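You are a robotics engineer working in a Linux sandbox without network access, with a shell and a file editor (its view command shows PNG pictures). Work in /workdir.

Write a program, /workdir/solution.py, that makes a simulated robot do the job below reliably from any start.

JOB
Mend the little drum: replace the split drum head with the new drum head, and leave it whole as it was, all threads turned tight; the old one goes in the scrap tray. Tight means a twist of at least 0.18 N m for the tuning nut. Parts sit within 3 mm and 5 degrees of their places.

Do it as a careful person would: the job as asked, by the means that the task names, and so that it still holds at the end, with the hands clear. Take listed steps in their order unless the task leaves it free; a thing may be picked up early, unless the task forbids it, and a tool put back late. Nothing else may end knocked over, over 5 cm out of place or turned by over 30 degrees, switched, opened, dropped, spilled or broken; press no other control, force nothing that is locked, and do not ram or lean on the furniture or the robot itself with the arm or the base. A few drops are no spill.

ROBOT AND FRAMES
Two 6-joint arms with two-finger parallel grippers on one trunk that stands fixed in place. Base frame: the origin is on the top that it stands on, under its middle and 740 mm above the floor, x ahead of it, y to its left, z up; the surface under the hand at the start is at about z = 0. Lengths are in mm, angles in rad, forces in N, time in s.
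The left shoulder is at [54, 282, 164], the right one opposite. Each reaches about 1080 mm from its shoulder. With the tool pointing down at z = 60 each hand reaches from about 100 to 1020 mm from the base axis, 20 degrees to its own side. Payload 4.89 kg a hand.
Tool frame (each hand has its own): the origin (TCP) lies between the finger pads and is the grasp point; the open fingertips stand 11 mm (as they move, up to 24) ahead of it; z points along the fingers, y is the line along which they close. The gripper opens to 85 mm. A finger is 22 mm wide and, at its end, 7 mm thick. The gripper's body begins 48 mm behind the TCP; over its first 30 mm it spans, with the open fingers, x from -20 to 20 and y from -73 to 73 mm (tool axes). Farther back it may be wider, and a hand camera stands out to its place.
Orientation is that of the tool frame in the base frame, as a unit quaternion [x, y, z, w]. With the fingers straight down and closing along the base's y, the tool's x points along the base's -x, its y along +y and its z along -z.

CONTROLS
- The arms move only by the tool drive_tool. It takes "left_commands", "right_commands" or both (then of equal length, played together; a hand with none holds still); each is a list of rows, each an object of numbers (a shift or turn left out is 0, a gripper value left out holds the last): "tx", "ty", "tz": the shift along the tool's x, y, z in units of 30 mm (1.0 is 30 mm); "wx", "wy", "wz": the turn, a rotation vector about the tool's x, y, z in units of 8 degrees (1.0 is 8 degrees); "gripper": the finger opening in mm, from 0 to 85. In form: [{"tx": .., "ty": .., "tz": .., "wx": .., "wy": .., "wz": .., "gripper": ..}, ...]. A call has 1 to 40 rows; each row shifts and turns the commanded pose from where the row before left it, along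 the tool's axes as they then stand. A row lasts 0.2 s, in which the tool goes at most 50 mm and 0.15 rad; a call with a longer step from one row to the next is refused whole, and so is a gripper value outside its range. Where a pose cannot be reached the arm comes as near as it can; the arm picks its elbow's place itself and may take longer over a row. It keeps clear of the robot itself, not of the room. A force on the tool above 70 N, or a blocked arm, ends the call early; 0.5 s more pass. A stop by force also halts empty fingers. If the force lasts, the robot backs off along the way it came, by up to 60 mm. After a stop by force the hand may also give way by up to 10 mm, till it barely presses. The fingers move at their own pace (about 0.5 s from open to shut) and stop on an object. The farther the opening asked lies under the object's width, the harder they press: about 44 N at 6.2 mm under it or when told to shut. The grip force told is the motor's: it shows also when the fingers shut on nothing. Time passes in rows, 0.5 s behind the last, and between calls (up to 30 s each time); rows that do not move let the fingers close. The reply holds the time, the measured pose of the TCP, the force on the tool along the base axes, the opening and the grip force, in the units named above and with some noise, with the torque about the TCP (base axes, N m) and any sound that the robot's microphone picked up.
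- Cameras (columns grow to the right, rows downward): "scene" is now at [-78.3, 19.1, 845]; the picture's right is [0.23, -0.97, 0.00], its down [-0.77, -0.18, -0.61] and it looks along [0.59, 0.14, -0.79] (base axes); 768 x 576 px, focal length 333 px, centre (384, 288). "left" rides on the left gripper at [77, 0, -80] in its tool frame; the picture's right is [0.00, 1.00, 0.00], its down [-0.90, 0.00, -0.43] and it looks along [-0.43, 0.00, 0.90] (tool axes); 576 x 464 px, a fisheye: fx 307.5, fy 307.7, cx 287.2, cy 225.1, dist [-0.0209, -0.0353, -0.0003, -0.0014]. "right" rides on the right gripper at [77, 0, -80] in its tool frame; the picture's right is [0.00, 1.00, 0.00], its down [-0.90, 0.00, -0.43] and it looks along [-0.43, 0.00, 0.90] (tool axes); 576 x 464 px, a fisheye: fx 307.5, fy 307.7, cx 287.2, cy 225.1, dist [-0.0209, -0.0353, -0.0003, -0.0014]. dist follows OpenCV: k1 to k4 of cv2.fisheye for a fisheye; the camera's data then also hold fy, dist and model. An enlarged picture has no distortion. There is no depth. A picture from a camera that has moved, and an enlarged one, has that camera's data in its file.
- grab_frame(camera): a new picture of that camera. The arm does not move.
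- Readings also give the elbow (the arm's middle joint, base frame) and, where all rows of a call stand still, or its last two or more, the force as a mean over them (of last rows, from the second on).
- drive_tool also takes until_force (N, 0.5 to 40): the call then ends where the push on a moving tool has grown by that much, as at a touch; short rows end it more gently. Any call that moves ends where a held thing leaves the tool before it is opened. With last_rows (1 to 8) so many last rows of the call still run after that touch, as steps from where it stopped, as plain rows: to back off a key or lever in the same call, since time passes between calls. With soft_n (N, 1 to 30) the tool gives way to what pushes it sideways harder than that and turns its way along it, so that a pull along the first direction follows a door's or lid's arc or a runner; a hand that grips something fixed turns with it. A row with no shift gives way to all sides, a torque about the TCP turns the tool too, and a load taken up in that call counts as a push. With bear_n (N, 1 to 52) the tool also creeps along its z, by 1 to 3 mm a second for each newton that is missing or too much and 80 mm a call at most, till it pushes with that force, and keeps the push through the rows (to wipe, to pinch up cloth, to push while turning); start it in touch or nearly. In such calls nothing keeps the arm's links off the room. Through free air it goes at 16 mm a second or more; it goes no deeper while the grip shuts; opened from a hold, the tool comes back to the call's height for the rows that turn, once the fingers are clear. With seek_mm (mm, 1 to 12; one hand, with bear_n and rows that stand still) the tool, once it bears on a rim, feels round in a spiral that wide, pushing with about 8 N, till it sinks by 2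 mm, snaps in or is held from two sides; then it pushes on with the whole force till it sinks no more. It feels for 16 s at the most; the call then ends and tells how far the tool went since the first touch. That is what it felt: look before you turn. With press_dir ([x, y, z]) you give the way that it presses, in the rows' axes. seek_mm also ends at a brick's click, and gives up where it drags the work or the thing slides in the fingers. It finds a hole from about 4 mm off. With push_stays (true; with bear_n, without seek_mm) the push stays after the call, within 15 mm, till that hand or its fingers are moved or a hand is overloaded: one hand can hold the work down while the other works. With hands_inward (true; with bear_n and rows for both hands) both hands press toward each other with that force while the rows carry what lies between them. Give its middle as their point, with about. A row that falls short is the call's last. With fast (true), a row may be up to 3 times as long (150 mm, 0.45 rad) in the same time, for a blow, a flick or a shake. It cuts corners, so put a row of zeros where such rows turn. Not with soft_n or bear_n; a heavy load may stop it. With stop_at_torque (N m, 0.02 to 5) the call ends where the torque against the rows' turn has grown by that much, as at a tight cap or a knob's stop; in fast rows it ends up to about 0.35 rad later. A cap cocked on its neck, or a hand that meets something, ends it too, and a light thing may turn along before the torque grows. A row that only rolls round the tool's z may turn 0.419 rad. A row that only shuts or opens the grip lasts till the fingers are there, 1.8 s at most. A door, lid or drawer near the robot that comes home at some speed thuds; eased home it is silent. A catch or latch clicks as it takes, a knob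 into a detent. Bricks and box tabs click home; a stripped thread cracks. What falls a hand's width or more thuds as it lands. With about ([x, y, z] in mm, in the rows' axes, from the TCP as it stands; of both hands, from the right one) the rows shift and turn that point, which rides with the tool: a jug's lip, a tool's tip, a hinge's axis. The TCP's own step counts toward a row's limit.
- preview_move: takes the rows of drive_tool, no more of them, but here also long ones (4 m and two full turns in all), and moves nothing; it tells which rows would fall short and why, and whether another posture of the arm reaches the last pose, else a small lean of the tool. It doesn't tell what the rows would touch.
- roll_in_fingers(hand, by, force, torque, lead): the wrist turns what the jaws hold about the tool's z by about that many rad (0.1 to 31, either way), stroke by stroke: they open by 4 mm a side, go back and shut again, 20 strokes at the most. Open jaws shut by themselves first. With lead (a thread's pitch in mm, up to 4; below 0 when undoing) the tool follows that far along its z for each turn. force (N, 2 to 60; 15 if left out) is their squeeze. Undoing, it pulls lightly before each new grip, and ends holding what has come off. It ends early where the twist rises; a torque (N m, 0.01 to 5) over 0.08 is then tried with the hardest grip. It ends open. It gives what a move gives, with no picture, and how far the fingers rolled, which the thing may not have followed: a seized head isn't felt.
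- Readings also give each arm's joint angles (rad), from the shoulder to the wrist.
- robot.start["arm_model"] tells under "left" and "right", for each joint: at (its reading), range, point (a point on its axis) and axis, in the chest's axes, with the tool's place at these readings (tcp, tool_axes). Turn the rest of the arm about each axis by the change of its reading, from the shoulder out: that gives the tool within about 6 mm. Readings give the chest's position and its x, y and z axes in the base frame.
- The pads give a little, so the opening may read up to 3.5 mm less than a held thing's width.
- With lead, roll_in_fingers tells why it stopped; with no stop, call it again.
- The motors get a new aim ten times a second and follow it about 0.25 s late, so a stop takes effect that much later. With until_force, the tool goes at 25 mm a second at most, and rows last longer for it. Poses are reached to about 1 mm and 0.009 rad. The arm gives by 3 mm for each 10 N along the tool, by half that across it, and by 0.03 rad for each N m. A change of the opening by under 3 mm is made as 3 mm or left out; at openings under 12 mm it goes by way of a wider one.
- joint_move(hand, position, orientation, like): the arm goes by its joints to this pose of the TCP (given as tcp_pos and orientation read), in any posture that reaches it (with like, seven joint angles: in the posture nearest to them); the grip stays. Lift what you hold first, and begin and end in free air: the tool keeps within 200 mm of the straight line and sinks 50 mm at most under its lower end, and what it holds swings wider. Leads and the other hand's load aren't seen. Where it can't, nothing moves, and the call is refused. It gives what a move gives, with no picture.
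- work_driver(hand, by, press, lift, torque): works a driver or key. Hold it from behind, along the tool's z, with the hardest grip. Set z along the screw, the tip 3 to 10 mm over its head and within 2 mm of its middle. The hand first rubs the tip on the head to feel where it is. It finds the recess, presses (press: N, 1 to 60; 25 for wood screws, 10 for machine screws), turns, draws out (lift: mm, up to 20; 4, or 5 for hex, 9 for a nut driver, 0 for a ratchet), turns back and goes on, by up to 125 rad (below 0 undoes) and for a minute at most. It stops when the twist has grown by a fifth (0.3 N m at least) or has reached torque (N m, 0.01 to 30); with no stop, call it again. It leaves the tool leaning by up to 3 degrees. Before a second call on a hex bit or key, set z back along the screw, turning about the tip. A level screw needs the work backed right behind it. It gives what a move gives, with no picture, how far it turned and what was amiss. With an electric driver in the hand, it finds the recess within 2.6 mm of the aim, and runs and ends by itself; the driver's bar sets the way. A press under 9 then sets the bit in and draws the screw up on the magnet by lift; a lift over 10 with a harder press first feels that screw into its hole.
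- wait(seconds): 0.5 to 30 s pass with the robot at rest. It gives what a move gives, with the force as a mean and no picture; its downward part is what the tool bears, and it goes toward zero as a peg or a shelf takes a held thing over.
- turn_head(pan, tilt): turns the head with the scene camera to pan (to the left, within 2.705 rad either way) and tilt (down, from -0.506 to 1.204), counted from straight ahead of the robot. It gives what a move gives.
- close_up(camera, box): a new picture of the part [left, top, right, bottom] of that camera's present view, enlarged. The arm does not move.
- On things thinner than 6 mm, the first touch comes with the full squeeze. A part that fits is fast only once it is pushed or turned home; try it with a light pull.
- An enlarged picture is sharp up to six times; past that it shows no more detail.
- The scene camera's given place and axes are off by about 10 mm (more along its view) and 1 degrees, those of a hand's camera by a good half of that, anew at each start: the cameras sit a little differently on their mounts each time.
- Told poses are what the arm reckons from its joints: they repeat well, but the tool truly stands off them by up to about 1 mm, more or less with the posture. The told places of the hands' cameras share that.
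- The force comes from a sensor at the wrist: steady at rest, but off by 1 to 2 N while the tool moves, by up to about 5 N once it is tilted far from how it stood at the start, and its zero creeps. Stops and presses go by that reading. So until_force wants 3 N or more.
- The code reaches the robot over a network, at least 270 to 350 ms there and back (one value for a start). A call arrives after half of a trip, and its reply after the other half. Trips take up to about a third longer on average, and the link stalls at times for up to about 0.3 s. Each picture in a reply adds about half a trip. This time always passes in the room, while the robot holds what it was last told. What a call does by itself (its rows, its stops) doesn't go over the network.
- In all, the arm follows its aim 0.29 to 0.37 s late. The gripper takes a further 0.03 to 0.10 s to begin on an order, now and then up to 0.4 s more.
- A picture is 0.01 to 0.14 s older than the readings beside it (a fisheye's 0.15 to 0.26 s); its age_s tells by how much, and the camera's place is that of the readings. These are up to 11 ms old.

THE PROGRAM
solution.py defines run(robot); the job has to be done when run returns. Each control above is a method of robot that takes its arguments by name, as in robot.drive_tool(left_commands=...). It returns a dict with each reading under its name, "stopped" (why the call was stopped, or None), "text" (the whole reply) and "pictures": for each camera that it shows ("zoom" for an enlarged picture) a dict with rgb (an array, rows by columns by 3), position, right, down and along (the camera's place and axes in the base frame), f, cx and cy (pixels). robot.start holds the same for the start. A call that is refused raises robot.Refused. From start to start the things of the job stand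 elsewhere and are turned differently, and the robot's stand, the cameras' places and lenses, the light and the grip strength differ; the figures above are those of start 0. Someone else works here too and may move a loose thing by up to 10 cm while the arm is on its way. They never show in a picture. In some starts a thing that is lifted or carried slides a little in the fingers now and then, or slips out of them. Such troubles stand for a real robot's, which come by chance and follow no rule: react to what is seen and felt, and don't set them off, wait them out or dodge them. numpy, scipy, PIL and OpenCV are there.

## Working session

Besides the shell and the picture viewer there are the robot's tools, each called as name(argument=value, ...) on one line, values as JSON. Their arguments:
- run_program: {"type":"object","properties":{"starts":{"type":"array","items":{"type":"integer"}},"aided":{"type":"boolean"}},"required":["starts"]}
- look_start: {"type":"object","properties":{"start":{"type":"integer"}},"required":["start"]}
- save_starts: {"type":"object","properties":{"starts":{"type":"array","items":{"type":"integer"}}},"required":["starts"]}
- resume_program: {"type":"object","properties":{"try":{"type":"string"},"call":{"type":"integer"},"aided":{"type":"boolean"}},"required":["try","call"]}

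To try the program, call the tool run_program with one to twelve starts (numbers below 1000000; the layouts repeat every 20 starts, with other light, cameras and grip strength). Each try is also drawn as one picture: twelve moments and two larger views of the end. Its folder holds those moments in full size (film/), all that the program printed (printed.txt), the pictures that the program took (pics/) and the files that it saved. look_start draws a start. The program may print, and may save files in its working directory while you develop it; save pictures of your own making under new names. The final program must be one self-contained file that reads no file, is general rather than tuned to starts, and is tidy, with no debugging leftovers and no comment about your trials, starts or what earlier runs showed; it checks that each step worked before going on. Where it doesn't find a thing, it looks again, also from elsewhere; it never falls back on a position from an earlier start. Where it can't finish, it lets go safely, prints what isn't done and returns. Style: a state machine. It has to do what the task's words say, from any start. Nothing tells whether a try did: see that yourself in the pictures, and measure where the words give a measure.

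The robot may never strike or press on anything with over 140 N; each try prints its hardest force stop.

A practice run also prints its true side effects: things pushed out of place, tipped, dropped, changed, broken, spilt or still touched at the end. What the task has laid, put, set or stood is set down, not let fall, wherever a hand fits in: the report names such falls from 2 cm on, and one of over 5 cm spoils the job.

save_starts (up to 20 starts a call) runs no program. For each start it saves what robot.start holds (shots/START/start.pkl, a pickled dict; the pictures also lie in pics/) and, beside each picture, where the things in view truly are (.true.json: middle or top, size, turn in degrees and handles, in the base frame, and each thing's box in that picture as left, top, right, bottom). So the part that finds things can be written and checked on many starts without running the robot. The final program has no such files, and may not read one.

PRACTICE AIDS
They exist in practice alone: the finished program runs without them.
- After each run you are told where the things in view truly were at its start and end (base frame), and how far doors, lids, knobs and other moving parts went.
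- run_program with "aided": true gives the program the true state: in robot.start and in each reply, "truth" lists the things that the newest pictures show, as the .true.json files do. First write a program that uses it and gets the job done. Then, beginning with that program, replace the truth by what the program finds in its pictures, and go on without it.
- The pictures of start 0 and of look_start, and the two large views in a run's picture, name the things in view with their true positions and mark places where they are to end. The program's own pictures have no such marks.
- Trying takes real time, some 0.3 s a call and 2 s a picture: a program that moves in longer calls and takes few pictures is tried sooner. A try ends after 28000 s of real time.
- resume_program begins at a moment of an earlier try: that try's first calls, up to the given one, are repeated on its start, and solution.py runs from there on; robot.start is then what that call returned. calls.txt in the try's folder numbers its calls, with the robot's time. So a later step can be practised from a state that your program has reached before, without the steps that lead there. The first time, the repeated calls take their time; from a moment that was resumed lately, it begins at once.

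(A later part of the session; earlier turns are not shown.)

```bash
cd /workdir && cat p_cam.py p_const.py p_move.py
```

```text
import itertools
import math
from collections import Counter, namedtuple

import cv2
import numpy as np
from scipy import ndimage
from scipy.linalg import null_space
from scipy.optimize import least_squares
from scipy.spatial.transform import Rotation

UP = np.array([0.0, 0.0, 1.0])


def turn(vector):
    return Rotation.from_rotvec(vector).as_matrix()


def heading(angle):
    return np.array([math.cos(angle), math.sin(angle), 0.0])


def wrap(angle, period=2 * math.pi):
    return (angle + period / 2) % period - period / 2


def at(xy, z):
    return np.array([xy[0], xy[1], z], float)


class View:
    """A picture with its camera. `mount` is the camera's misplacement (shift, turn) in the axes of `carrier`."""

    def __init__(self, picture, carrier=np.eye(3), mount=np.zeros(6)):
        self.rgb = np.asarray(picture['rgb'], np.float32)
        self.told_place = np.array(picture['position'], float)
        self.told_axes = np.array([picture[k] for k in ('right', 'down', 'along')], float).T
        self.focal = np.array([picture['f'], picture.get('fy', picture['f'])])
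        self.centre = np.array([picture['cx'], picture['cy']])
        self.dist = np.array(picture['dist']) if picture.get('model') == 'fisheye' else None
        self.carrier = carrier
        self.set_mount(mount)

    def set_mount(self, mount):
        self.place = self.told_place + self.carrier @ mount[:3]
        self.axes = turn(self.carrier @ mount[3:]) @ self.told_axes

    def project(self, points):
        q = (np.asarray(points, float) - self.place) @ self.axes
        if self.dist is None:
            return q[..., :2] / np.maximum(q[..., 2:], 1e-6) * self.focal + self.centre
        side = np.maximum(np.hypot(q[..., 0], q[..., 1]), 1e-9)
        angle = np.minimum(np.arctan2(side, q[..., 2]), 1.4)
        bent = angle * (1 + sum(k * angle ** (2 * i + 2) for i, k in enumerate(self.dist)))
        return q[..., :2] * (bent / side)[..., None] * self.focal + self.centre

    def on_plane(self, pixel, z):
        q = (np.asarray(pixel, float) - self.centre) / self.focal
        if self.dist is None:
            ray = np.append(q, 1.0)
        else:
            bent = angle = max(np.linalg.norm(q), 1e-9)
            for _ in range(12):
                angle = bent / (1 + sum(k * angle ** (2 * i + 2) for i, k in enumerate(self.dist)))
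            ray = np.append(q / bent * math.sin(angle), math.cos(angle))
        ray = self.axes @ ray
        return self.place + ray * (z - self.place[2]) / ray[2]

    def sample(self, points):
        """Colours at these points of the room, and whether each is in the picture."""
        px = (self.project(points) - 0.5).astype(np.float32)
        flat = px.reshape(-1, px.shape[-2], 2)
        colours = cv2.remap(self.rgb, flat[..., 0], flat[..., 1], cv2.INTER_LINEAR, borderMode=cv2.BORDER_REPLICATE)
        height, width = self.rgb.shape[:2]
        inside = (px[..., 0] > 1) & (px[..., 0] < width - 2) & (px[..., 1] > 1) & (px[..., 1] < height - 2)
        return colours.reshape(px.shape[:-1] + (3,)), inside

    def plan(self, middle, z, reach, step):
        """The level plane at height z as seen from straight above: its points, their colours, which are seen."""
        ticks = np.arange(-reach, reach + step / 2, step)
        x, y = np.meshgrid(middle[0] + ticks, middle[1] + ticks, indexing='ij')
        points = np.stack([x, y, np.full_like(x, z)], -1)
        return (points,) + self.sample(points)

# The robot.
HANDS = ('left', 'right')
ARM_BASES = {'left': (60.0, 420.0), 'right': (60.0, -420.0)}
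RESTS = {'left': (400.0, 330.0, 360.0), 'right': (420.0, -560.0, 360.0)}
WORK_AREA = (400.0, 60.0)
STRIDE, ROLL_STEP, WRIST_RANGE = 48.0, 0.415, 2.88
CAMERA_BACK, CAMERA_UP = 77.0, 80.0
FINGER_HALF_WIDTH, FINGER_THICKNESS = 11.0, 7.0

# The drum. Heights are those of the assembled drum.
THIRD = 2 * math.pi / 3
STUD_CIRCLE = 105.0
HEAD_SEAT, HOOP_SEAT, SHELL_TOP, NUT_TOP = 88.0, 96.0, 100.0, 127.0
HEAD_HEIGHT, HEAD_WALL, HOOP_HEIGHT, EAR_THICKNESS, LUG_TOP, BLOCK_SEAT = 14.0, 8.0, 20.0, 3.0, 62.0, 30.0
TRAY_HALF, TRAY_FLOOR, TRAY_TOP = 112.5, 4.0, 30.0

# The tuning nuts: their shape, the TCP's height over a held one, jaw openings, the turn to just short of the seat, twist.
NUT_LENGTH, NUT_BARREL, NUT_RADIUS, BARREL_RADIUS, NUT_HOLE = 28.0, 18.0, 12.8, 7.0, 3.1
OVER_NUT = 14.5
NUT_SHUT, NUT_LOOSE, NUT_WIDE = 19.0, 35.0, 46.0
PITCH, RUN_DOWN, TIGHT = 1.0, 33.0, 0.28

# Looks. A tint is taken against the table's; a round edge has a radius and the way that the tint changes outward;
# bars stand out from a round thing, from one radius to another, with half their width.
TINTS = {'split head': (-0.33, -0.18, 0.8), 'new head': (-0.38, -0.34, 0.92)}
SHELL_EDGE = (79.2, (1.0, 0.0, -0.5))
HEAD_EDGE = (87.2, (1.0, 0.5, 0.0))
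HOOP_EDGE = (88.1, (1.0, 0.5, 0.0))
EARS = (96.0, 113.0, 11.0)
LUGS = (95.0, 108.0, 8.5)

# A ring that two hands carry: its radius and its wall's height; then, from its underside, how low the higher finger
# should reach and how low the lower one may.
Ring = namedtuple('Ring', 'name radius wall reach floor')
HOOP = Ring('hoop', 87.7, HOOP_HEIGHT, 5.0, 2.0)
OLD_HEAD = Ring('split head', 87.0, HEAD_WALL, -2.0, -11.0)
NEW_HEAD = Ring('new head', 87.0, HEAD_WALL, -2.0, -22.0)
CARRY_LEVEL, SQUEEZE, LEANS = 150.0, 12.0, (0.0, 0.42, 0.55, -0.42, 0.75)
LEEWAY = (0.0, -0.15, 0.15)


class Setback(Exception):
    """A step has not worked."""


# ---------------------------------------------------------------- moving the arms

def pose(place, yaw=0.0, lean=(0.0, 0.0)):
    """A tool pose: place, yaw about the vertical (0: hand camera toward the robot), and a lean as a level rotation vector."""
    return np.array([place[0], place[1], place[2], yaw, lean[0], lean[1]], float)


def lift(height):
    """What to add to a pose to raise it."""
    return pose(UP * height)


def pitched(place, yaw, pitch):
    """A pose with the fingers tipped about their closing line; above 0 they point away from the camera's side."""
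    return pose(place, yaw, pitch * np.cross(heading(yaw), UP))


def tool_axes(tool):
    return turn([tool[4], tool[5], 0.0]) @ turn(UP * tool[3]) @ np.diag([-1.0, 1.0, -1.0])


def row_between(first, second):
    axes = tool_axes(first)
    shift = axes.T @ (second[:3] - first[:3]) / 30.0
    twist = Rotation.from_matrix(axes.T @ tool_axes(second)).as_rotvec() / math.radians(8)
    return dict(zip(('tx', 'ty', 'tz', 'wx', 'wy', 'wz'), map(float, [*shift, *twist])))


def roll_rows(angle, step=ROLL_STEP):
    """Rows that only roll the tool; above 0 is clockwise from above, which screws in."""
    count = max(1, math.ceil(abs(angle) / step))
    return [{'wz': float(angle / count / math.radians(8))} for _ in range(count)]


def rows_along(aims, ways, step, bend):
    """Rows that lead the hands in step from `aims` through `ways`, each a dict of one pose a hand."""
    rows = {hand: [] for hand in ways[0]}
    for way in ways:
        gaps = {hand: way[hand] - aims[hand] for hand in rows}
        count = max(math.ceil(max(np.linalg.norm(gap[:3]) / step, np.linalg.norm(gap[3:]) / bend, 1))
                    for gap in gaps.values())
        for hand, gap in gaps.items():
            rows[hand] += [row_between(aims[hand] + gap * i / count, aims[hand] + gap * (i + 1) / count)
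                           for i in range(count)]
        aims = way
    return rows


class Arms:
    """The robot's controls, with the newest readings and the poses last aimed at."""

    def __init__(self, robot):
        self.robot = robot
        self.state = robot.start
        self.aims = {hand: self.pose(hand) for hand in HANDS}

    def do(self, control, **arguments):
        reply = getattr(self.robot, control)(**arguments)
        if 'left_tcp_pos' in reply:
            self.state = reply
        return reply

    def pose(self, hand):
        axes = Rotation.from_quat(self.state[hand + '_orientation']).as_matrix()
        across = np.cross(-UP, axes[:, 2])
        lean = across / max(np.linalg.norm(across), 1e-9) * math.acos(np.clip(-axes[2, 2], -1, 1))
        upright = turn(-lean) @ axes
        joints = self.state[hand + '_joint angles']
        roughly = (joints[-1] - joints[0]) * (1 if hand == 'left' else -1)
        yaw = roughly + wrap(math.atan2(-upright[1, 0], -upright[0, 0]) - roughly)
        return pose(self.state[hand + '_tcp_pos'], yaw, lean)

    def width(self, hand):
        return self.state[hand + '_width']

    def force(self, hand):
        return np.array(self.state[hand + '_contact_force'], float)

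    def moment(self, hand):
        return np.array(self.state[hand + '_moment'], float)

    def drive(self, rows, **options):
        """Plays these rows (a list for each hand); tells why they were stopped, if they were."""
        for first in range(0, max(map(len, rows.values())), 40):
            part = {hand + '_commands': commands[first:first + 40] for hand, commands in rows.items()}
            stopped = self.do('drive_tool', **part, **options)['stopped']
            if stopped:
                return stopped
        return None

    def follow(self, ways, grip=None, step=STRIDE, bend=0.14, afresh=True, **options):
        """Leads the hands through `ways`: from where they are, or (to keep a squeeze) from where they were aimed."""
        if afresh:
            self.aims = {hand: self.pose(hand) for hand in HANDS}
        rows = rows_along(self.aims, ways, step, bend)
        if grip is not None:
            for commands in rows.values():
                commands[0]['gripper'] = float(grip)
        self.aims.update(ways[-1])
        return self.drive(rows, **options)

    def move(self, hand, *poses, **options):
        return self.follow([{hand: tool} for tool in poses], **options)

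    def settle(self, way, within=0.5):
        """Corrects what is left of a move in free air; tells how far the hands still are from their poses."""
        for tries_left in (2, 1, 0):
            miss = max(np.linalg.norm((self.pose(hand) - tool) * [1, 1, 1, 40, 60, 60]) for hand, tool in way.items())
            if miss < within or not tries_left:
                return miss
            self.follow([way])

    def grip(self, hand, opening):
        return self.drive({hand: [{'gripper': float(opening)}, {}]})

    def reaches(self, ways):
        """Whether the arms can pass through these ways from where they are."""
        rows = rows_along({hand: self.pose(hand) for hand in HANDS}, ways, 400.0, 1.0)
        try:
            reply = self.robot.preview_move(**{hand + '_commands': commands for hand, commands in rows.items()})
        except self.robot.Refused:
            return False
        return 'fall short' not in reply['text']
```

```bash
cd /workdir && cat p_see.py
```

```text
# ---------------------------------------------------------------- finding things in pictures

def logs(colours):
    return np.log(np.maximum(colours, 0) + 6.0)


def yellowness(colours):
    c = logs(colours)
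    return 2 * c[..., 1] - c[..., 0] - c[..., 2]


def ring_mean(image, inner, outer, step):
    n = int(math.ceil(outer / step))
    radius = np.hypot(*np.mgrid[-n:n + 1, -n:n + 1]) * step
    kernel = ((radius >= inner) & (radius <= outer)).astype(np.float32)
    return cv2.filter2D(image.astype(np.float32), -1, kernel / kernel.sum(), borderType=cv2.BORDER_REPLICATE)


def peaks(score, least, apart, most):
    """Indices of the highest local maxima."""
    tops = np.argwhere((score >= ndimage.maximum_filter(score, apart)) & (score > least))
    return [tuple(i) for i in sorted(tops.tolist(), key=lambda i: -score[tuple(i)])[:most]]


def hole_middle(view, guess, radius):
    """Middle of a small dark round hole in a level face, from its edge."""
    middle = np.array(guess, float)
    spokes = np.array([heading(a) for a in np.linspace(0, 2 * math.pi, 32, endpoint=False)])
    radii = np.linspace(radius - 2.0, radius + 2.0, 41)
    for _ in range(3):
        colours, _ = view.sample(middle + spokes[:, None] * radii[:, None])
        rise = ndimage.gaussian_filter1d(colours[..., :2].sum(-1), 3, axis=1, order=1, mode='nearest')
        edge = radii[rise.argmax(1)]
        fit = least_squares(lambda q: spokes[:, :2] @ q[:2] + q[2] - edge, [0, 0, radius], loss='cauchy', f_scale=0.2)
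        middle[:2] += fit.x[:2]
    return middle, fit.x[2]


def find_nuts(view, around, z, reach):
    """Upright nuts (a brass disc with a dark hole) whose tops are at about height z, the clearest first."""
    step = 0.7
    points, colours, seen = view.plan(around, z, reach, step)
    brass, light = yellowness(colours), logs(colours)[..., :2].mean(-1)
    disc = np.minimum(ring_mean(brass, 4.5, 8, step), ring_mean(brass, 8, 11, step) + 0.1)
    brassy = disc - ring_mean(brass, 17, 22, step)
    holed = ring_mean(light, 4.5, 8, step) - ring_mean(light, 0, 2.4, step)
    score = np.clip(brassy, 0, 0.8) * np.clip(holed, 0, 1.5) * (ring_mean(seen, 0, 8, step) > 0.99)
    score[(brassy < 0.25) | (holed < 0.25) | (disc < 0.3)] = 0
    found = []
    for index in peaks(score, 0.1, 25, 8):
        middle, radius = hole_middle(view, points[index], NUT_HOLE)
        if abs(radius - NUT_HOLE) < 0.9:
            found.append(middle)
    return found


def stud_places(drum, z):
    """drum is (x, y, direction of the first stud)."""
    return np.array([at(drum, z) + STUD_CIRCLE * heading(drum[2] + k * THIRD) for k in range(3)])


def tints(colours):
    """Red over green, green over blue, and brightness, as logarithms."""
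    c = logs(colours)
    return np.stack([c[..., 0] - c[..., 1], c[..., 1] - c[..., 2], c[..., 1]], -1)


def table_tint(view):
    """The wood's tint in this picture, which tells the camera's cast and exposure."""
    found = tints(view.rgb[::4, ::4]).reshape(-1, 3)
    wooden = (found[:, 0] > 0.24) & (found[:, 0] < 0.75) & (found[:, 1] > 0.2) & (found[:, 1] < 1.0) & (found[:, 2] > 3.2)
    return np.median(found[wooden] if wooden.mean() > 0.01 else found, 0)


def likeness(view, colours, thing):
    """From 0 to 1, how much these colours are like those of the thing."""
    off = (tints(cv2.GaussianBlur(colours, (0, 0), 0.8)) - table_tint(view) - TINTS[thing]) / (0.16, 0.16, 0.55)
    return np.exp(-0.5 * (off ** 4).sum(-1))


def find_skin(view, thing, z):
    """Rough middle of a drum skin at height z, or None. The split one has a dark gash, the new one has none."""
    step = 3.0
    points, colours, seen = view.plan(WORK_AREA, z, 560, step)
    skin = likeness(view, colours, thing) * seen
    light = tints(colours)[..., 2]
    score = ring_mean(skin, 35, 72, step) - 1.5 * ring_mean(skin, 92, 110, step)
    for index in peaks(score, 0.5, 31, 4):
        radius = np.linalg.norm(points - points[index], axis=-1)
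        gash = np.median(light[radius < 70]) - np.percentile(light[radius < 35], 3)
        if (gash > 0.5) == (thing == 'split head') and base_distance(points[index]) > 170:
            disc = (skin > 0.5) & (radius < 92)
            return points[disc].mean(0)
    return None


def find_tray(view):
    """Middle and turn of the dark square tray, or None."""
    step = 3.0
    points, colours, seen = view.plan(WORK_AREA, TRAY_TOP * 0.8, 600, step)
    off = tints(cv2.GaussianBlur(colours, (0, 0), 0.8)) - table_tint(view)
    grey = (off[..., 0] < -0.25) & (off[..., 0] > -0.6) & (off[..., 2] < 0.45) & seen
    grey = ndimage.binary_opening(ndimage.binary_fill_holes(ndimage.binary_closing(grey, iterations=2)), iterations=5)
    labels, count = ndimage.label(grey)
    for label in range(1, count + 1):
        cells = points[labels == label][:, :2].astype(np.float32)
        middle, sides, degrees = cv2.minAreaRect(cells)
        if max(abs(side / 2 - TRAY_HALF) for side in sides) < 14 and len(cells) * step ** 2 > 0.88 * sides[0] * sides[1]:
            return np.array([*middle, wrap(math.radians(degrees), math.pi / 2)])
    return None


def find_circle(view, around, z, edge, reach):
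    """Rough middle of a level round edge at height z near `around`, or None."""
    radius, change = edge
    step = 1.5
    points, colours, seen = view.plan(around, z, reach + radius + 6, step)
    slopes = np.gradient(cv2.GaussianBlur(tints(colours) @ change, (0, 0), 1.0))
    firm = seen / np.sqrt(slopes[0] ** 2 + slopes[1] ** 2 + 0.025 ** 2)
    n = int(radius / step) + 3
    outward = np.mgrid[-n:n + 1, -n:n + 1] * step
    ring = np.abs(np.hypot(*outward) - radius) < 1.2
    score = sum(cv2.filter2D(slope * firm, -1, ring * along / radius / ring.sum(), borderType=cv2.BORDER_CONSTANT)
                for slope, along in zip(slopes, outward))
    score[np.linalg.norm(points - at(around, z), axis=-1) > reach] = 0
    best = np.unravel_index(score.argmax(), score.shape)
    return points[best] if score[best] > 0.33 else None


def fit_circle(view, guess, edge):
    """Middle of a level round edge, with the height that its size in the picture tells, or None."""
    radius, change = edge
    middle = np.array(guess, float)
    spokes = np.array([heading(a) for a in np.linspace(0, 2 * math.pi, 180, endpoint=False)])
    for span in (7.0, 3.0, 1.5):
        radii = np.arange(radius - span - 1, radius + span + 1, 0.1)
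        colours, seen = view.sample(middle + spokes[:, None] * radii[:, None])
        rise = ndimage.gaussian_filter1d(tints(colours) @ change, 5, axis=1, order=1, mode='nearest')
        found, used = radii[rise.argmax(1)], seen.all(1)
        if used.mean() < 0.6:
            return None
        fit = least_squares(lambda q: (spokes[:, :2] @ q[:2] + q[2] - found)[used], [0, 0, np.median(found)],
                            loss='cauchy', f_scale=span / 6)
        middle = view.place + (middle + at(fit.x, 0) - view.place) * radius / fit.x[2]
    return middle if (np.abs(fit.fun) < 0.6).sum() > 0.55 * len(spokes) else None


def bar_angles(view, middle, z, bars):
    """Directions of the three bars at height z around `middle`, each with how clearly (0 to 1) its sides show."""
    inner, outer, half = bars
    count = 600
    angles = np.arange(3 * count) * THIRD / count
    out = np.stack([np.cos(angles), np.sin(angles), 0 * angles], -1)[:, None]
    along, across = at(middle, z) + out * np.linspace(inner, outer, 12)[:, None], np.cross(UP, out)
    sides = []
    for side in (-1, 1):
        within, beyond = (tints(view.sample(along + across * side * (half + shift))[0]) for shift in (-0.9, 0.9))
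        change = np.linalg.norm((beyond - within) * (2.0, 1.0, 0.7), axis=-1)
        sides.append((change / np.hypot(change, 0.5)).mean(1))
    score = ndimage.gaussian_filter1d(np.sqrt(sides[0] * sides[1]), 1.5, mode='wrap')
    first = score.reshape(3, count).sum(0).argmax()
    found = []
    for k in range(3):
        near = first + k * count + np.arange(-10, 11)
        clear = score[near % len(score)]
        weight = np.maximum(clear - 0.7 * clear.max(), 0) + 1e-9
        found.append((weight @ near / weight.sum() * THIRD / count, clear.max()))
    return found


def bars_turn(view, middle, z, bars):
    """Direction of the bar that points most nearly ahead, or None if fewer than two bars show."""
    clear = [angle - k * THIRD for k, (angle, shown) in enumerate(bar_angles(view, middle, z, bars)) if shown > 0.45]
    return wrap(np.median(clear), THIRD) if len(clear) >= 2 else None


def brass_spots(view, around, z, reach):
    """Places at height z that may hold a nut in any position, the nearest to `around` first."""
    step = 2.0
    points, colours, seen = view.plan(around, z, reach + 30, step)
    yellow = tints(colours)[..., 1]
    score = (ring_mean(yellow, 0, 9, step) - ring_mean(yellow, 22, 30, step)) * (ring_mean(seen, 0, 15, step) > 0.99)
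    spots = [points[index] for index in peaks(score, 0.22, 13, 12)]
    spots = [spot for spot in spots if np.linalg.norm(spot - at(around, z)) < reach]
    return sorted(spots, key=lambda spot: np.linalg.norm(spot - at(around, z)))


def resting_nuts(xy, floor):
    """The ways a nut can rest at this place: middle of its barrel's end, and its axis from there to its head."""
    yield at(xy, floor), UP
    yield at(xy, floor + NUT_LENGTH), -UP
    for slope, height in ((0.32, 6.7), (0.0, NUT_RADIUS)):
        for angle in np.arange(0, 2 * math.pi, math.pi / 36):
            axis = heading(angle) * math.cos(slope) + UP * math.sin(slope)
            yield at(at(xy, 0) - axis * NUT_BARREL, floor + height), axis


def nut_pose(view, spot, floor):
    """Barrel end and axis of the loose nut at about `spot`, by matching its outline and its hole; or None."""
    step, reach, half = 0.4, 40.0, 65
    level = floor + NUT_LENGTH / 2
    points, colours, _ = view.plan(spot, level, reach, step)
    shades = tints(cv2.GaussianBlur(colours, (0, 0), 1.2))
    off = shades - np.median(shades.reshape(-1, 3), 0)
    brass = ndimage.binary_opening((off[..., 1] > 0.4) | (off[..., 2] > 0.7) & (off[..., 0] < -0.15), iterations=2)
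    labels, _ = ndimage.label(ndimage.binary_fill_holes(ndimage.binary_closing(brass, iterations=3)))
    central = labels[np.linalg.norm(points - at(spot, level), axis=-1) < 14]
    if not central.any():
        return None
    brass = labels == np.bincount(central[central > 0]).argmax()
    dark = np.clip(np.median(shades[brass][:, 2]) - shades[..., 2], 0, 1) * brass
    circle = np.array([heading(a)[:2] for a in np.linspace(0, 2 * math.pi, 24, endpoint=False)])

    def drawn(end, axis, *parts):
        canvas = np.zeros((2 * half + 1, 2 * half + 1), np.float32)
        for radius, stations in parts:
            rims = np.vstack([end + axis * s + radius * circle @ null_space([axis]).T for s in stations])
            rims = view.place + (rims - view.place) * (level - view.place[2]) / (rims[:, 2:] - view.place[2])
            cells = np.round(((rims[:, :2] - spot[:2]) / step + half)[:, ::-1] * 16).astype(np.int32)
            cv2.fillConvexPoly(canvas, cv2.convexHull(cells), 1.0, shift=4)
        return canvas

    matches = []
    for end, axis in resting_nuts(spot, floor):
        outline = drawn(end, axis, (BARREL_RADIUS, (0, NUT_BARREL)), (NUT_RADIUS, (NUT_BARREL, NUT_LENGTH)))
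        hole = drawn(end, axis, (NUT_HOLE, (NUT_LENGTH if axis @ (view.place - end) > 0 else 0,)))
        shared = cv2.matchTemplate(brass.astype(np.float32), outline, cv2.TM_CCORR)
        overlap = shared / (outline.sum() + brass.sum() - shared)
        score = overlap + 4 * cv2.matchTemplate((dark - 0.3).astype(np.float32), hole, cv2.TM_CCORR) / outline.sum()
        i, j = np.unravel_index(score.argmax(), score.shape)
        matches.append((score[i, j], overlap[i, j], end + points[i + half, j + half] - at(spot, level), axis))
    _, overlap, end, axis = max(matches, key=lambda match: match[0])
    if overlap < 0.7:
        return None
    if abs(axis[2]) > 0.9:
        end[:2] = hole_middle(view, at(end, floor + NUT_LENGTH), NUT_HOLE)[0][:2]
    return end, axis
```

```bash
cd /workdir && cat p_room.py p_hand.py p_ring.py
```

```text
# ---------------------------------------------------------------- what stands on the table

def arm_heading(hand, wrist):
    """Direction of the upright plane in which the arm lies when its wrist is here."""
    way = np.subtract(wrist[:2], ARM_BASES[hand])
    offset = math.asin(min(134 / np.linalg.norm(way), 1))
    return math.atan2(way[1], way[0]) + (offset if hand == 'left' else -offset)


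def fingertip(opening):
    """How far the fingertips stand ahead of the TCP."""
    return 24.6 - 13.6 * (opening / 85) ** 2


def arm_balls(hand, tool, opening):
    """Balls (middles, radii) that cover the fingers (the first four), the rest of the hand, and the wrist."""
    half = opening / 2
    own = np.array([(0, half + 4, 10, 12), (0, -half - 4, 10, 12), (0, half + 12, -14, 16), (0, -half - 12, -14, 16),
                    (0, 48, -48, 20), (0, -48, -48, 20), (0, 0, -75, 38), (0, 0, -115, 48), (0, 0, -165, 48),
                    (85, 0, -92, 28), (-42, 0, -110, 20), (0, 0, -242, 66)], float)
    axes = tool_axes(tool)
    middles = tool[:3] + own[:, :3] @ axes.T
    outward = 1 if hand == 'left' else -1
    across = np.cross(UP, heading(arm_heading(hand, middles[-1])))
    back = np.cross(across, axes[:, 2])
    bend = middles[-1] + 100 * back / max(np.linalg.norm(back), 1e-6)
    return np.vstack([middles, bend, bend + outward * 127 * across]), np.append(own[:, 3], (62, 62))


class Room:
    """Known things as upright posts with rounded corners; all else that hides the table as a wall that leans back."""

    STEP, REACH, SLOPE, KERB = 5.0, 700.0, math.radians(70), 60.0

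    def __init__(self):
        self.things = {'robot': [post((12, 0), 58, 105, corner=40), post((-65, 0), 35, 900)]
                       + [post(base, 95, 240) for base in ARM_BASES.values()]}
        self.open_by = np.full((2, 2), 1000.0)

    def map_table(self, views):
        """Notes how far each place lies from anything not known, from where these views show bare wood."""
        bare = False
        for view in views:
            points, colours, seen = view.plan(WORK_AREA, 0.0, self.REACH, self.STEP)
            off = tints(cv2.GaussianBlur(colours, (0, 0), 0.8)) - table_tint(view)
            wood = seen & (np.abs(off[..., 0]) < 0.19) & (np.abs(off[..., 1]) < 0.45) & (np.abs(off[..., 2]) < 0.9)
            bare = bare | ndimage.binary_opening(wood, iterations=2)
        for posts in self.things.values():
            for one in posts:
                bare |= beside(one, points) < 15
        bare = ~ndimage.binary_opening(~bare, iterations=1)
        self.open_by = self.STEP * (ndimage.distance_transform_edt(bare) - ndimage.distance_transform_edt(~bare))

    def unknown_by(self, points):
        cells = (points[..., :2].reshape(-1, 2) - WORK_AREA + self.REACH) / self.STEP
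        return ndimage.map_coordinates(self.open_by, cells.T, order=1, mode='nearest').reshape(points.shape[:-1])

    def gap(self, points, skip=()):
        """Distance from these points to the nearest thing, the table left out."""
        level = self.unknown_by(points)
        gaps = [np.maximum(level, level * math.sin(self.SLOPE) + (points[..., 2] - self.KERB) * math.cos(self.SLOPE))]
        for name, posts in self.things.items():
            for one in posts if name not in skip else ():
                side, above = beside(one, points), points[..., 2] - one[-1]
                gaps.append(np.hypot(np.maximum(side, 0), np.maximum(above, 0)) + np.minimum(np.maximum(side, above), 0))
        return np.min(gaps, 0)

    def clearance(self, hand, tool, opening, handled=()):
        """How far the arm stays off everything in this pose; the fingers may touch the handled things and the table."""
        middles, radii = arm_balls(hand, tool, opening)
        rest = np.minimum(self.gap(middles[4:]), middles[4:, 2]) - radii[4:]
        return min(rest.min(), (self.gap(middles[:4], handled) - radii[:4]).min())

    def places(self, step=20.0):
        x, y = np.meshgrid(np.arange(140, 660, step), np.arange(-520, 680, step), indexing='ij')
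        return np.stack([x, y, 0 * x], -1).reshape(-1, 3)


def post(xy, half, top, corner=None, yaw=0.0):
    return np.array([xy[0], xy[1], yaw, half, half if corner is None else corner, top], float)


def beside(one, points):
    """Level distance of points from a post's side; below 0 within it."""
    _, _, yaw, half, corner, _ = one
    out = np.abs((points[..., :2] - one[:2]) @ turn(UP * yaw)[:2, :2]) - (half - corner)
    return np.linalg.norm(np.maximum(out, 0), axis=-1) + np.minimum(out.max(-1), 0) - corner


def base_distance(points, hands=HANDS):
    """Level distance from the nearest of these arms' bases."""
    return np.min([np.linalg.norm(points[..., :2] - ARM_BASES[hand], axis=-1) for hand in hands], 0)


# ---------------------------------------------------------------- the left hand: getting about and looking

class Scout:
    """Takes the left hand and its camera about the table."""

    def __init__(self, arms, room):
        self.arms, self.room = arms, room
        self.mount = np.zeros(6)
        self.lens = self.frame()
        self.lens.place = self.lens.carrier.T @ (self.lens.place - arms.pose('left')[:3])
        self.lens.axes = self.lens.carrier.T @ self.lens.axes

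    def frame(self):
        picture = self.arms.do('grab_frame', camera='left')['pictures']['left']
        return View(picture, tool_axes(self.arms.pose('left')), self.mount)

    def close_up(self, middle, reach):
        """An enlarged picture of what lies within reach of this point."""
        tool = self.arms.pose('left')
        rim = np.array([middle + reach * heading(k * math.pi / 6) for k in range(12)])
        pixels = self.lens.project((rim - tool[:3]) @ tool_axes(tool))
        size = np.array(self.lens.rgb.shape[1::-1])
        box = [*np.clip(pixels.min(0), 0, size - 40), *np.clip(pixels.max(0), 40, size)]
        picture = self.arms.do('close_up', camera='left', box=[int(edge) for edge in box])['pictures']['zoom']
        return View(picture, tool_axes(tool), self.mount)

    def route(self, tools, opening):
        """A clear way up, across and then through these poses that the arm can follow, or None."""
        here, goal = self.arms.pose('left'), tools[0]
        for level in (200.0, 300.0, 390.0):
            first, last = here + lift(max(level - here[2], 0)), goal + lift(max(level - goal[2], 0))
            if min(self.room.clearance('left', first + (last - first) * k / 6, opening) for k in range(1, 6)) < 5:
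                continue
            detour = pose(at(WORK_AREA, level + 60), (first[3] + last[3]) / 2)
            for way in ([first, last, *tools], [first, detour, last, *tools]):
                if self.arms.reaches([{'left': tool} for tool in way]):
                    return way[:len(way) - len(tools) + 1]
            return None
        return None

    def travel(self, choices, opening=None):
        """Goes to the first pose of the first choice (a list of poses) that can be done, and returns that choice."""
        for tools in choices:
            way = self.route(tools, opening or self.arms.width('left'))
            if way:
                stopped = self.arms.move('left', *way, grip=opening)
                if stopped:
                    raise Setback('the left hand was stopped on its way: ' + stopped)
                return tools
        raise Setback('the left hand has no way to where it is needed')

    def hover(self, middle, height=283.0, ahead=37.0, yaw=0.0, opening=85.0):
        """Brings the camera this high over a point, with the TCP `ahead` beyond it."""
        tools = [pose(middle + UP * (height + more - CAMERA_UP) + ahead * heading(yaw + aside), yaw + aside)
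                 for more in (0, 90) for aside in (0.0, -0.9, 0.9, -1.8, 1.8)]
        self.travel([[tool] for tool in tools if self.room.clearance('left', tool, 85) > 5], opening)

    def look(self, middle, reach, **stance):
        self.hover(middle, **stance)
        return self.close_up(middle, reach)

    def tour(self, near):
        """Wide pictures of the table: from over this place first, then from all over."""
        stands = [(x, y) for x in (300.0, 500.0) for y in (-200.0, 100.0, 400.0)]
        stands.sort(key=lambda stand: np.linalg.norm(np.subtract(stand, near[:2])))
        for stand in [np.clip(near[:2], (280, -250), (520, 450))] + stands:
            self.hover(at(stand, 0), height=440.0, ahead=CAMERA_BACK)
            yield self.frame()

    def locate(self, name, near, z, edge, bars=None, **stance):
        """Middle of a round edge at height z; with bars (their height, their shape), also the direction of the first."""
        guess, tour = at(near, z), self.tour(near)
        for attempt in range(9):
            view = self.look(guess, 135.0, yaw=(0.0, 0.0, -1.2, 1.2)[attempt % 4], **stance)
            rough = find_circle(view, guess, z, edge, 110.0)
            middle = None if rough is None else fit_circle(view, rough, edge)
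            if middle is not None and np.linalg.norm((middle - guess)[:2]) < 20:
                angle = bars_turn(view, middle, *bars) if bars else 0.0
                if angle is not None:
                    return middle, angle, view
            elif rough is not None:
                guess = rough
            else:
                rough = find_circle(next(tour, view), near, z, edge, 170.0)
                guess = guess if rough is None else rough
        raise Setback(f'the {name} is not to be seen')

    def calibrate(self, drum):
        """Finds how the camera sits on the hand from the nuts on the drum; gives the drum's pose and wide pictures."""
        middle, sightings, frames = at(drum, NUT_TOP), [], []
        for yaw, height, ahead in ((0, 380, 20), (1.5, 283, 37), (0, 200, 60), (-1.5, 283, 37)):
            view = self.look(middle, 140.0, yaw=yaw, height=height, ahead=ahead)
            frames.append(self.frame())
            nuts = [nut for nut in find_nuts(view, middle, NUT_TOP, 150.0)
                    if abs(np.linalg.norm(nut - middle) - STUD_CIRCLE) < 40]
            sightings += [(view, nut, view.project(nut)) for nut in nuts]
            if len(nuts) == 3:
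                middle = np.mean(nuts, 0)
        if len(sightings) < 9:
            raise Setback('the nuts on the drum are not to be seen')
        angle = np.angle(sum(complex(*(nut - middle)[:2]) ** 3 for _, nut, _ in sightings)) / 3

        def misses(q):
            studs, out = stud_places(q[6:], NUT_TOP), []
            for seen_in, _, pixel in sightings:
                seen_in.set_mount(q[:6])
                off = seen_in.on_plane(pixel, NUT_TOP) - studs
                out += list(off[np.linalg.norm(off, axis=1).argmin(), :2])
            return np.append(out, q[:6] / (80, 80, 80, 0.1, 0.1, 0.1))

        fit = least_squares(misses, [*self.mount, *middle[:2], angle], x_scale=[1] * 3 + [0.003] * 3 + [1, 1, 0.01],
                            loss='soft_l1', f_scale=0.3)
        if np.percentile(np.abs(fit.fun), 85) > 0.6:
            raise Setback('the pictures of the drum do not agree')
        self.mount = fit.x[:6]
        for frame in frames:
            frame.set_mount(self.mount)
        return fit.x[6:], frames


# ---------------------------------------------------------------- carrying a ring between both hands

class Cradle:
    """Two hands that face each other across a ring, each with its open fingers as a V against the ring's wall.

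    A station is where the ring is: the middle of its underside, and the direction in which the left hand stands."""

    def __init__(self, ring, lean):
        self.lean = lean
        self.opening = 20.0 if lean else 40.0
        slant, upright = abs(math.sin(lean)), math.cos(lean)
        higher = max(ring.reach, ring.floor + (self.opening + FINGER_THICKNESS) * slant)
        self.lowest = higher - (self.opening + FINGER_THICKNESS) * slant
        self.overlap = ring.wall - max(higher, 0)
        self.contact = ring.wall - self.overlap / 2
        self.back = fingertip(self.opening) - (self.contact - higher + self.opening / 2 * slant) / upright
        aside = (self.opening - self.overlap * slant) / 2 / upright
        self.touch = math.sqrt(ring.radius ** 2 - aside ** 2) + FINGER_HALF_WIDTH

    def poses(self, station, gap):
        """Both hands' poses with this gap between the fingers and the ring."""
        out = heading(station[3])
        middle = station[:3] + UP * self.contact + turn(out * self.lean) @ UP * self.back
        return {'left': pose(middle + out * (self.touch + gap), station[3] - math.pi, out * self.lean),
                'right': pose(middle - out * (self.touch + gap), station[3], out * self.lean)}

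    def ways(self, coming, going=()):
        """The poses of coming by these stations, closing on the ring, and going by those."""
        halves = [station for pair in zip(going, going[1:]) for station in (sum(pair) / 2, pair[1])]
        return [self.poses(station, 8) for station in coming] + [self.poses(station, -4) for station in coming[-1:] + halves]

    def clearance(self, room, station, handled):
        return min(room.clearance(hand, tool, self.opening, handled) for hand, tool in self.poses(station, 8).items())


def aloft(station):
    return np.array([station[0], station[1], CARRY_LEVEL, station[3]])


def detours(station):
    """Ways down to a station: straight, or by the middle of the table."""
    return [aloft(station), station], [aloft([*WORK_AREA, 0, station[3]]), aloft(station), station]


def between(first, last):
    """Stations along the straight way from one to another."""
    count = math.ceil(max(np.linalg.norm((last - first)[:3]) / 22, abs(last[3] - first[3]) / 0.1, 1))
    return [first + (last - first) * k / count for k in range(1, count + 1)]


class Carrier:
    """Lifts a ring with both hands and sets it down elsewhere."""

    def __init__(self, arms, room):
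        self.arms, self.room = arms, room
        self.cradle = self.source = self.station = None
        self.gap, self.holding = 0.0, False
        self.unloaded, self.offsets = {}, {}

    def plan(self, ring, pairs, handled, least=0.0):
        """The most upright cradle that both arms can bring from their rests to a source and on to its target.

        Gives it with the stations to come by and those to go by; the source ends the first, the target the second."""
        pairs = list(pairs)
        for lean in LEANS:
            cradle, comings = Cradle(ring, lean), {}
            for source, target in pairs if cradle.overlap > 3.5 else ():
                if min(cradle.clearance(self.room, station, handled) for station in (source, target)) < least:
                    continue
                if tuple(source) not in comings:
                    comings[tuple(source)] = next((way for way in detours(source) if self.arms.reaches(cradle.ways(way))), None)
                coming = comings[tuple(source)]
                for going in detours(target) if coming else ():
                    if self.arms.reaches(cradle.ways(coming, [aloft(source)] + going)):
                        return cradle, coming, going
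        raise Setback(f'the hands find no way to carry the {ring.name}')

    def loads(self):
        """The weaker hand's push on the ring, and the upward force and the tilting moment that the ring gives back."""
        out = heading(self.station[3])
        forces = {hand: self.arms.force(hand) - self.unloaded[hand] for hand in HANDS}
        return (min(forces['left'] @ out, -forces['right'] @ out), sum(forces.values())[2],
                sum(self.arms.moment(hand) for hand in HANDS) @ out)

    def shift(self, station):
        ways = [self.cradle.poses(step, self.gap) for step in between(self.station, station)]
        stopped = self.arms.follow(ways, afresh=False)
        self.station = station
        if stopped or self.loads()[0] < 2.0:
            raise Setback('the hands have lost their hold: ' + (stopped or 'they feel nothing between them'))

    def tend(self):
        """Keeps up the squeeze, and puts the hands back to how they stood to the ring when they took it."""
        nominal = self.cradle.poses(self.station, 0)
        for hand in HANDS:
            self.arms.aims[hand][:3] += (self.arms.pose(hand) - nominal[hand])[:3] - self.offsets[hand]
        self.gap -= np.clip((SQUEEZE - self.loads()[0]) / 5.0, -1.0, 1.5)
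        self.shift(self.station)

    def convey(self, stations):
        """Carries the ring by these stations, in legs short enough for the hands to stay in step."""
        for station in stations:
            first = self.station
            count = math.ceil(np.linalg.norm((station - first)[:3]) / 160)
            for k in range(1, count + 1):
                self.shift(first + (station - first) * k / count)
                self.tend()

    def take(self, cradle, coming):
        source = coming[-1]
        self.cradle, self.source, self.station = cradle, source, source
        over = cradle.poses(source + (0, 0, 34, 0), 8)
        if self.arms.follow([cradle.poses(station, 8) for station in coming[:-1]] + [over], grip=cradle.opening):
            raise Setback('the hands were stopped on their way')
        if self.arms.settle(over, 1.0) > 4 or self.arms.follow([cradle.poses(source, 8)], step=5, until_force=6):
            raise Setback('the hands met something beside the ring')
        self.arms.settle(cradle.poses(source, 8), 0.8)
        self.unloaded = {hand: self.arms.force(hand) for hand in HANDS}
        self.gap = -2.0
        self.arms.follow([cradle.poses(source, self.gap)], step=2.5)
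        while self.loads()[0] < SQUEEZE - 3:
            self.gap -= 1.5
            if self.gap < -8:
                raise Setback('the hands found no ring between them')
            self.arms.follow([cradle.poses(source, self.gap)], afresh=False)
        self.holding = True
        nominal = cradle.poses(source, 0)
        self.offsets = {hand: (self.arms.pose(hand) - nominal[hand])[:3] for hand in HANDS}
        off_middle = heading(source[3]) * (sum(self.offsets.values()) @ heading(source[3])) / 2
        self.offsets = {hand: offset - off_middle for hand, offset in self.offsets.items()}
        for height in (4, 12, 24):
            self.shift(source + (0, 0, height, 0))
            if self.loads()[1] < -12:
                raise Setback('the ring does not come free')
        self.shift(aloft(source))
        self.tend()

    def lower(self, target, snug):
        """Lowers the ring step by step till it rests. A snug one has to go over something, and is tried all round."""
        nudges = [np.zeros(4)] + [np.append(radius * heading(k * math.pi / 3 + radius), 0) for radius in (2, 4) for k in range(6)]
        start = 26.0 if snug else 8.0
        target = target + (0, 0, 0 if snug else max(-self.cradle.lowest, 0), 0)
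        for nudge in nudges if snug else nudges[:1]:
            self.shift(target + nudge + (0, 0, start, 0))
            self.tend()
            _, free_force, free_moment = self.loads()
            for height in np.arange(start - 3, -5, -3):
                self.shift(target + nudge + (0, 0, height, 0))
                _, force, moment = self.loads()
                if force - free_force > 5 or abs(moment - free_moment) > 0.2:
                    break
            else:
                raise Setback('the ring finds nothing to rest on')
            if height < 3:
                return
            start = min(height + 6, start)
            self.shift(target + nudge + (0, 0, start, 0))
        raise Setback('the ring does not go down to its place')

    def release(self):
        self.holding = False
        self.arms.follow([self.cradle.poses(self.station + (0, 0, 2, 0), 4)], step=2.5, afresh=False)
        self.arms.follow([self.cradle.poses(self.station + (0, 0, 30, 0), 4)], step=10)
        self.arms.follow([self.cradle.poses(aloft(self.station), 8)])

    def put_back(self):
        """After a setback: returns a ring that is still held to where it came from."""
        if self.holding and self.loads()[0] > 2.0:
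            try:
                self.convey([aloft(self.station), aloft(self.source)])
                self.lower(self.source, True)
            except Setback:
                pass
        if self.holding:
            self.release()
```

```bash
cd /workdir && cat p_nut.py
```

```text
# ---------------------------------------------------------------- handling the tuning nuts

def nearest_yaws(yaw=0.0, count=12):
    """Yaws all round, the nearest to this one first."""
    return [yaw + k * 2 * math.pi / count for k in sorted(range(1 - count // 2, count // 2 + 1), key=abs)]


def wrist_yaw(place, yaw):
    """The same direction as `yaw`, counted so that the left wrist is within its range at this place."""
    middle = arm_heading('left', place)
    return middle + np.clip(wrap(yaw - middle), -WRIST_RANGE - 0.1, WRIST_RANGE + 0.1)


class NutHand:
    """What the left hand does with a nut."""

    def __init__(self, scout):
        self.scout, self.arms, self.room = scout, scout.arms, scout.room
        self.carrying = False

    def has_nut(self):
        return 22.0 < self.arms.width('left') < 29.0

    def come_down(self, tools, opening, handled=(), above=24.0):
        """Takes the first of these poses that is clear, and feels down to it from above with the jaws open."""
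        clear = [(self.room.clearance('left', tool, opening, handled), tool) for tool in tools]
        tools = [tool for gap, tool in sorted(clear, key=lambda pair: -min(pair[0], 8.0)) if gap > -4]
        over, tool = self.scout.travel([[tool + lift(above), tool] for tool in tools], opening)
        self.arms.settle({'left': over})
        if self.arms.move('left', tool, step=5, until_force=5):
            raise Setback('the fingers met something on their way to the nut')
        return tool

    def leave(self, height=45.0):
        self.arms.grip('left', NUT_WIDE)
        self.carrying = False
        self.arms.move('left', self.arms.pose('left') + lift(height))

    def sweep(self, stud):
        """The widest range of yaws through which the hand can turn over this stud."""
        yaws = arm_heading('left', stud) + np.linspace(-WRIST_RANGE, WRIST_RANGE, 29)
        tools = [pose(at(stud, NUT_TOP + OVER_NUT), yaw) for yaw in yaws]
        labels, count = ndimage.label([self.room.clearance('left', tool, NUT_LOOSE, ['drum']) > 3 for tool in tools])
        free = yaws[labels == np.bincount(labels)[1:].argmax() + 1] if count else yaws[:1]
        if free[-1] - free[0] < 1.2:
            raise Setback('the hand has no room to turn at the nut')
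        return free[0], free[-1]

    def regrip(self, stud, height, yaw):
        """Opens the jaws round the nut and rolls them to this yaw; gives the rows that centre and shut them again."""
        self.arms.drive({'left': [{'gripper': NUT_LOOSE}] + roll_rows(self.arms.pose('left')[3] - yaw)})
        return [row_between(self.arms.pose('left'), pose(at(stud, height), yaw)), {}, {'gripper': NUT_SHUT}]

    def screw_rows(self, angle, step=ROLL_STEP):
        """Rows that turn the nut (above 0: in) and follow its thread."""
        return roll_rows(angle / 2, step) + [{'tz': float(angle / 2 / math.pi * PITCH / 30)}] + roll_rows(angle / 2, step)

    def pulls_off(self, height):
        """Pulls lightly; a nut that is on its thread holds, and the hand goes back."""
        before = self.arms.pose('left')
        if not self.arms.move('left', before + lift(height), step=2, until_force=3.5):
            return True
        self.arms.move('left', before + lift(0.3))
        return False

    def unscrew(self, stud):
        """Ends with the nut in the hand, above its stud."""
        low, high = self.sweep(stud)
        height, turned = NUT_TOP + OVER_NUT, 0.0
        self.come_down([pose(at(stud, height), low)], NUT_LOOSE + 5, ['drum'])
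        self.arms.grip('left', NUT_SHUT)
        while self.has_nut() and turned < 75:
            rows = self.regrip(stud, height, low) if turned else []
            stopped = self.arms.drive({'left': rows + self.screw_rows(low - high)})
            if stopped:
                raise Setback('the hand was stopped at the nut: ' + stopped)
            turned += high - low
            height += (high - low) / 2 / math.pi * PITCH
            if turned > 39 and self.has_nut() and self.pulls_off(16.0):
                self.carrying = True
                return
        raise Setback('the nut does not come off in the fingers')

    def start_on(self, stud):
        """Puts the held nut on this stud and turns it till its thread has caught; gives how far it has turned."""
        low, high = self.sweep(stud)
        over = pose(at(stud, NUT_TOP + OVER_NUT + 22), high)
        self.scout.travel([[over]])
        for _ in range(3):
            if not self.has_nut():
                raise Setback('the nut has slipped out of the fingers')
            self.arms.settle({'left': over})
            if not self.arms.move('left', over + lift(-22), step=2, until_force=4):
                raise Setback('the nut found no stud')
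            if self.arms.pose('left')[2] > NUT_TOP + OVER_NUT + 9.5:
                self.arms.do('drive_tool', left_commands=[{}] * 3, bear_n=5, seek_mm=5)
            self.arms.drive({'left': self.screw_rows(high - low)}, stop_at_torque=0.2)
            turned = high - self.arms.pose('left')[3]
            if self.has_nut() and not self.pulls_off(5.0):
                self.carrying = False
                return turned
            self.arms.move('left', pose(over, self.arms.pose('left')[3]))
            self.arms.drive({'left': roll_rows(self.arms.pose('left')[3] - high)})
        raise Setback('the nut does not catch its thread')

    def run_down(self, stud, angle):
        """Turns the nut that the hand is on further in, by this angle or till it bears."""
        low, high = self.sweep(stud)
        while angle > 0.5:
            stroke = min(angle, high - low)
            height = NUT_TOP + OVER_NUT + 0.7 + angle / 2 / math.pi * PITCH
            self.arms.drive({'left': self.regrip(stud, height, low + stroke)})
            if not self.has_nut():
                raise Setback('the fingers have lost the nut on its stud')
            if self.arms.drive({'left': self.screw_rows(stroke)}, stop_at_torque=0.12):
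                break
            angle -= stroke

    def tighten(self, stud):
        """Turns the nut by one stroke at the most; gives the twist that it then takes, and how far it went."""
        low, high = self.sweep(stud)
        self.come_down([pose(at(stud, NUT_TOP + OVER_NUT + 0.5), high)], NUT_LOOSE + 5, ['drum'])
        unloaded = self.arms.moment('left')[2]
        self.arms.grip('left', NUT_SHUT - 3)
        if not self.has_nut():
            raise Setback('the fingers find no nut to tighten')
        twist = 0.0
        if self.arms.drive({'left': roll_rows(high - low - 0.7, 0.15)}, stop_at_torque=0.15):
            while twist < TIGHT and self.arms.pose('left')[3] > low:
                self.arms.drive({'left': roll_rows(0.1)})
                twist = unloaded - self.arms.moment('left')[2]
        turned = high - self.arms.pose('left')[3]
        self.leave()
        return twist, turned

    def set_down(self, places):
        """Stands the held nut upright at the first of these places that the hand can get to; gives the place."""
        tools = [pose(at(place, NUT_LENGTH + OVER_NUT), yaw) for place in places for yaw in nearest_yaws(count=4)]
        return self.put(tool for tool in tools if self.room.clearance('left', tool, NUT_WIDE) > 10)[:2]

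    def put(self, tools):
        """Lowers the held nut toward the first of these poses that can be had, till it touches, and lets go."""
        _, tool = self.scout.travel([tool + lift(14), tool] for tool in tools)
        if self.arms.width('left') < 11 or not self.arms.move('left', tool + lift(-8), step=3, until_force=3.5):
            self.leave()
            raise Setback('the nut has slipped out of the fingers')
        self.leave()
        return tool

    def pick(self, end, axis, handled):
        """Takes an upright nut by its head, and lifts it."""
        top = end + axis * (NUT_LENGTH + OVER_NUT)
        self.come_down([pose(top, wrist_yaw(top, yaw)) for yaw in nearest_yaws()], NUT_WIDE, handled)
        self.arms.grip('left', NUT_SHUT)
        if not self.has_nut():
            raise Setback('the fingers closed on no nut')
        self.carrying = True

    def tip_over(self, end, axis, handled, places):
        """Takes a nut that stands on its head and lays it down, or one that lies and stands it up; gives its new place."""
        final = -math.radians(57)
        if axis[2] < -0.9:
            pitch, shut, tips = final + math.radians(85), 2 * BARREL_RADIUS - 6, end + axis * 12
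            yaws, rest = nearest_yaws(), NUT_RADIUS
        else:
            pitch, shut = final + math.acos(axis[2]), NUT_SHUT
            yaws, rest = [math.atan2(-axis[1], -axis[0])], 0.0
            tips = end + axis * (NUT_LENGTH - 5) + tool_axes(pitched(end, yaws[0], pitch))[:, 2] * 6
        tools = [pitched(tips, wrist_yaw(tips, yaw), pitch) for yaw in yaws]
        tools = [tool - pose(tool_axes(tool)[:, 2] * fingertip(shut + 6)) for tool in tools]
        self.come_down(tools, NUT_WIDE, handled, above=34.0)
        self.arms.grip('left', shut)
        if not shut + 3 < self.arms.width('left') < shut + 11:
            raise Setback('the fingers closed on no nut')
        self.carrying = True
        tool = self.arms.pose('left')
        held = (end - tool[:3]) @ tool_axes(tool)
        self.arms.move('left', tool + lift(60))
        ends = [pitched(at(place, rest), arm_heading('left', place) + aside, final)
                for place in places for aside in (1.6, -1.6, 2.1, -2.1, 2.6, -2.6, 1.2, -1.2)]
        tools = (end - pose(tool_axes(end) @ held) for end in ends)
        tool = self.put(tool for tool in tools if self.room.clearance('left', tool, NUT_WIDE) > 2)
        return (tool[:3] + tool_axes(tool) @ held)[:2]
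```

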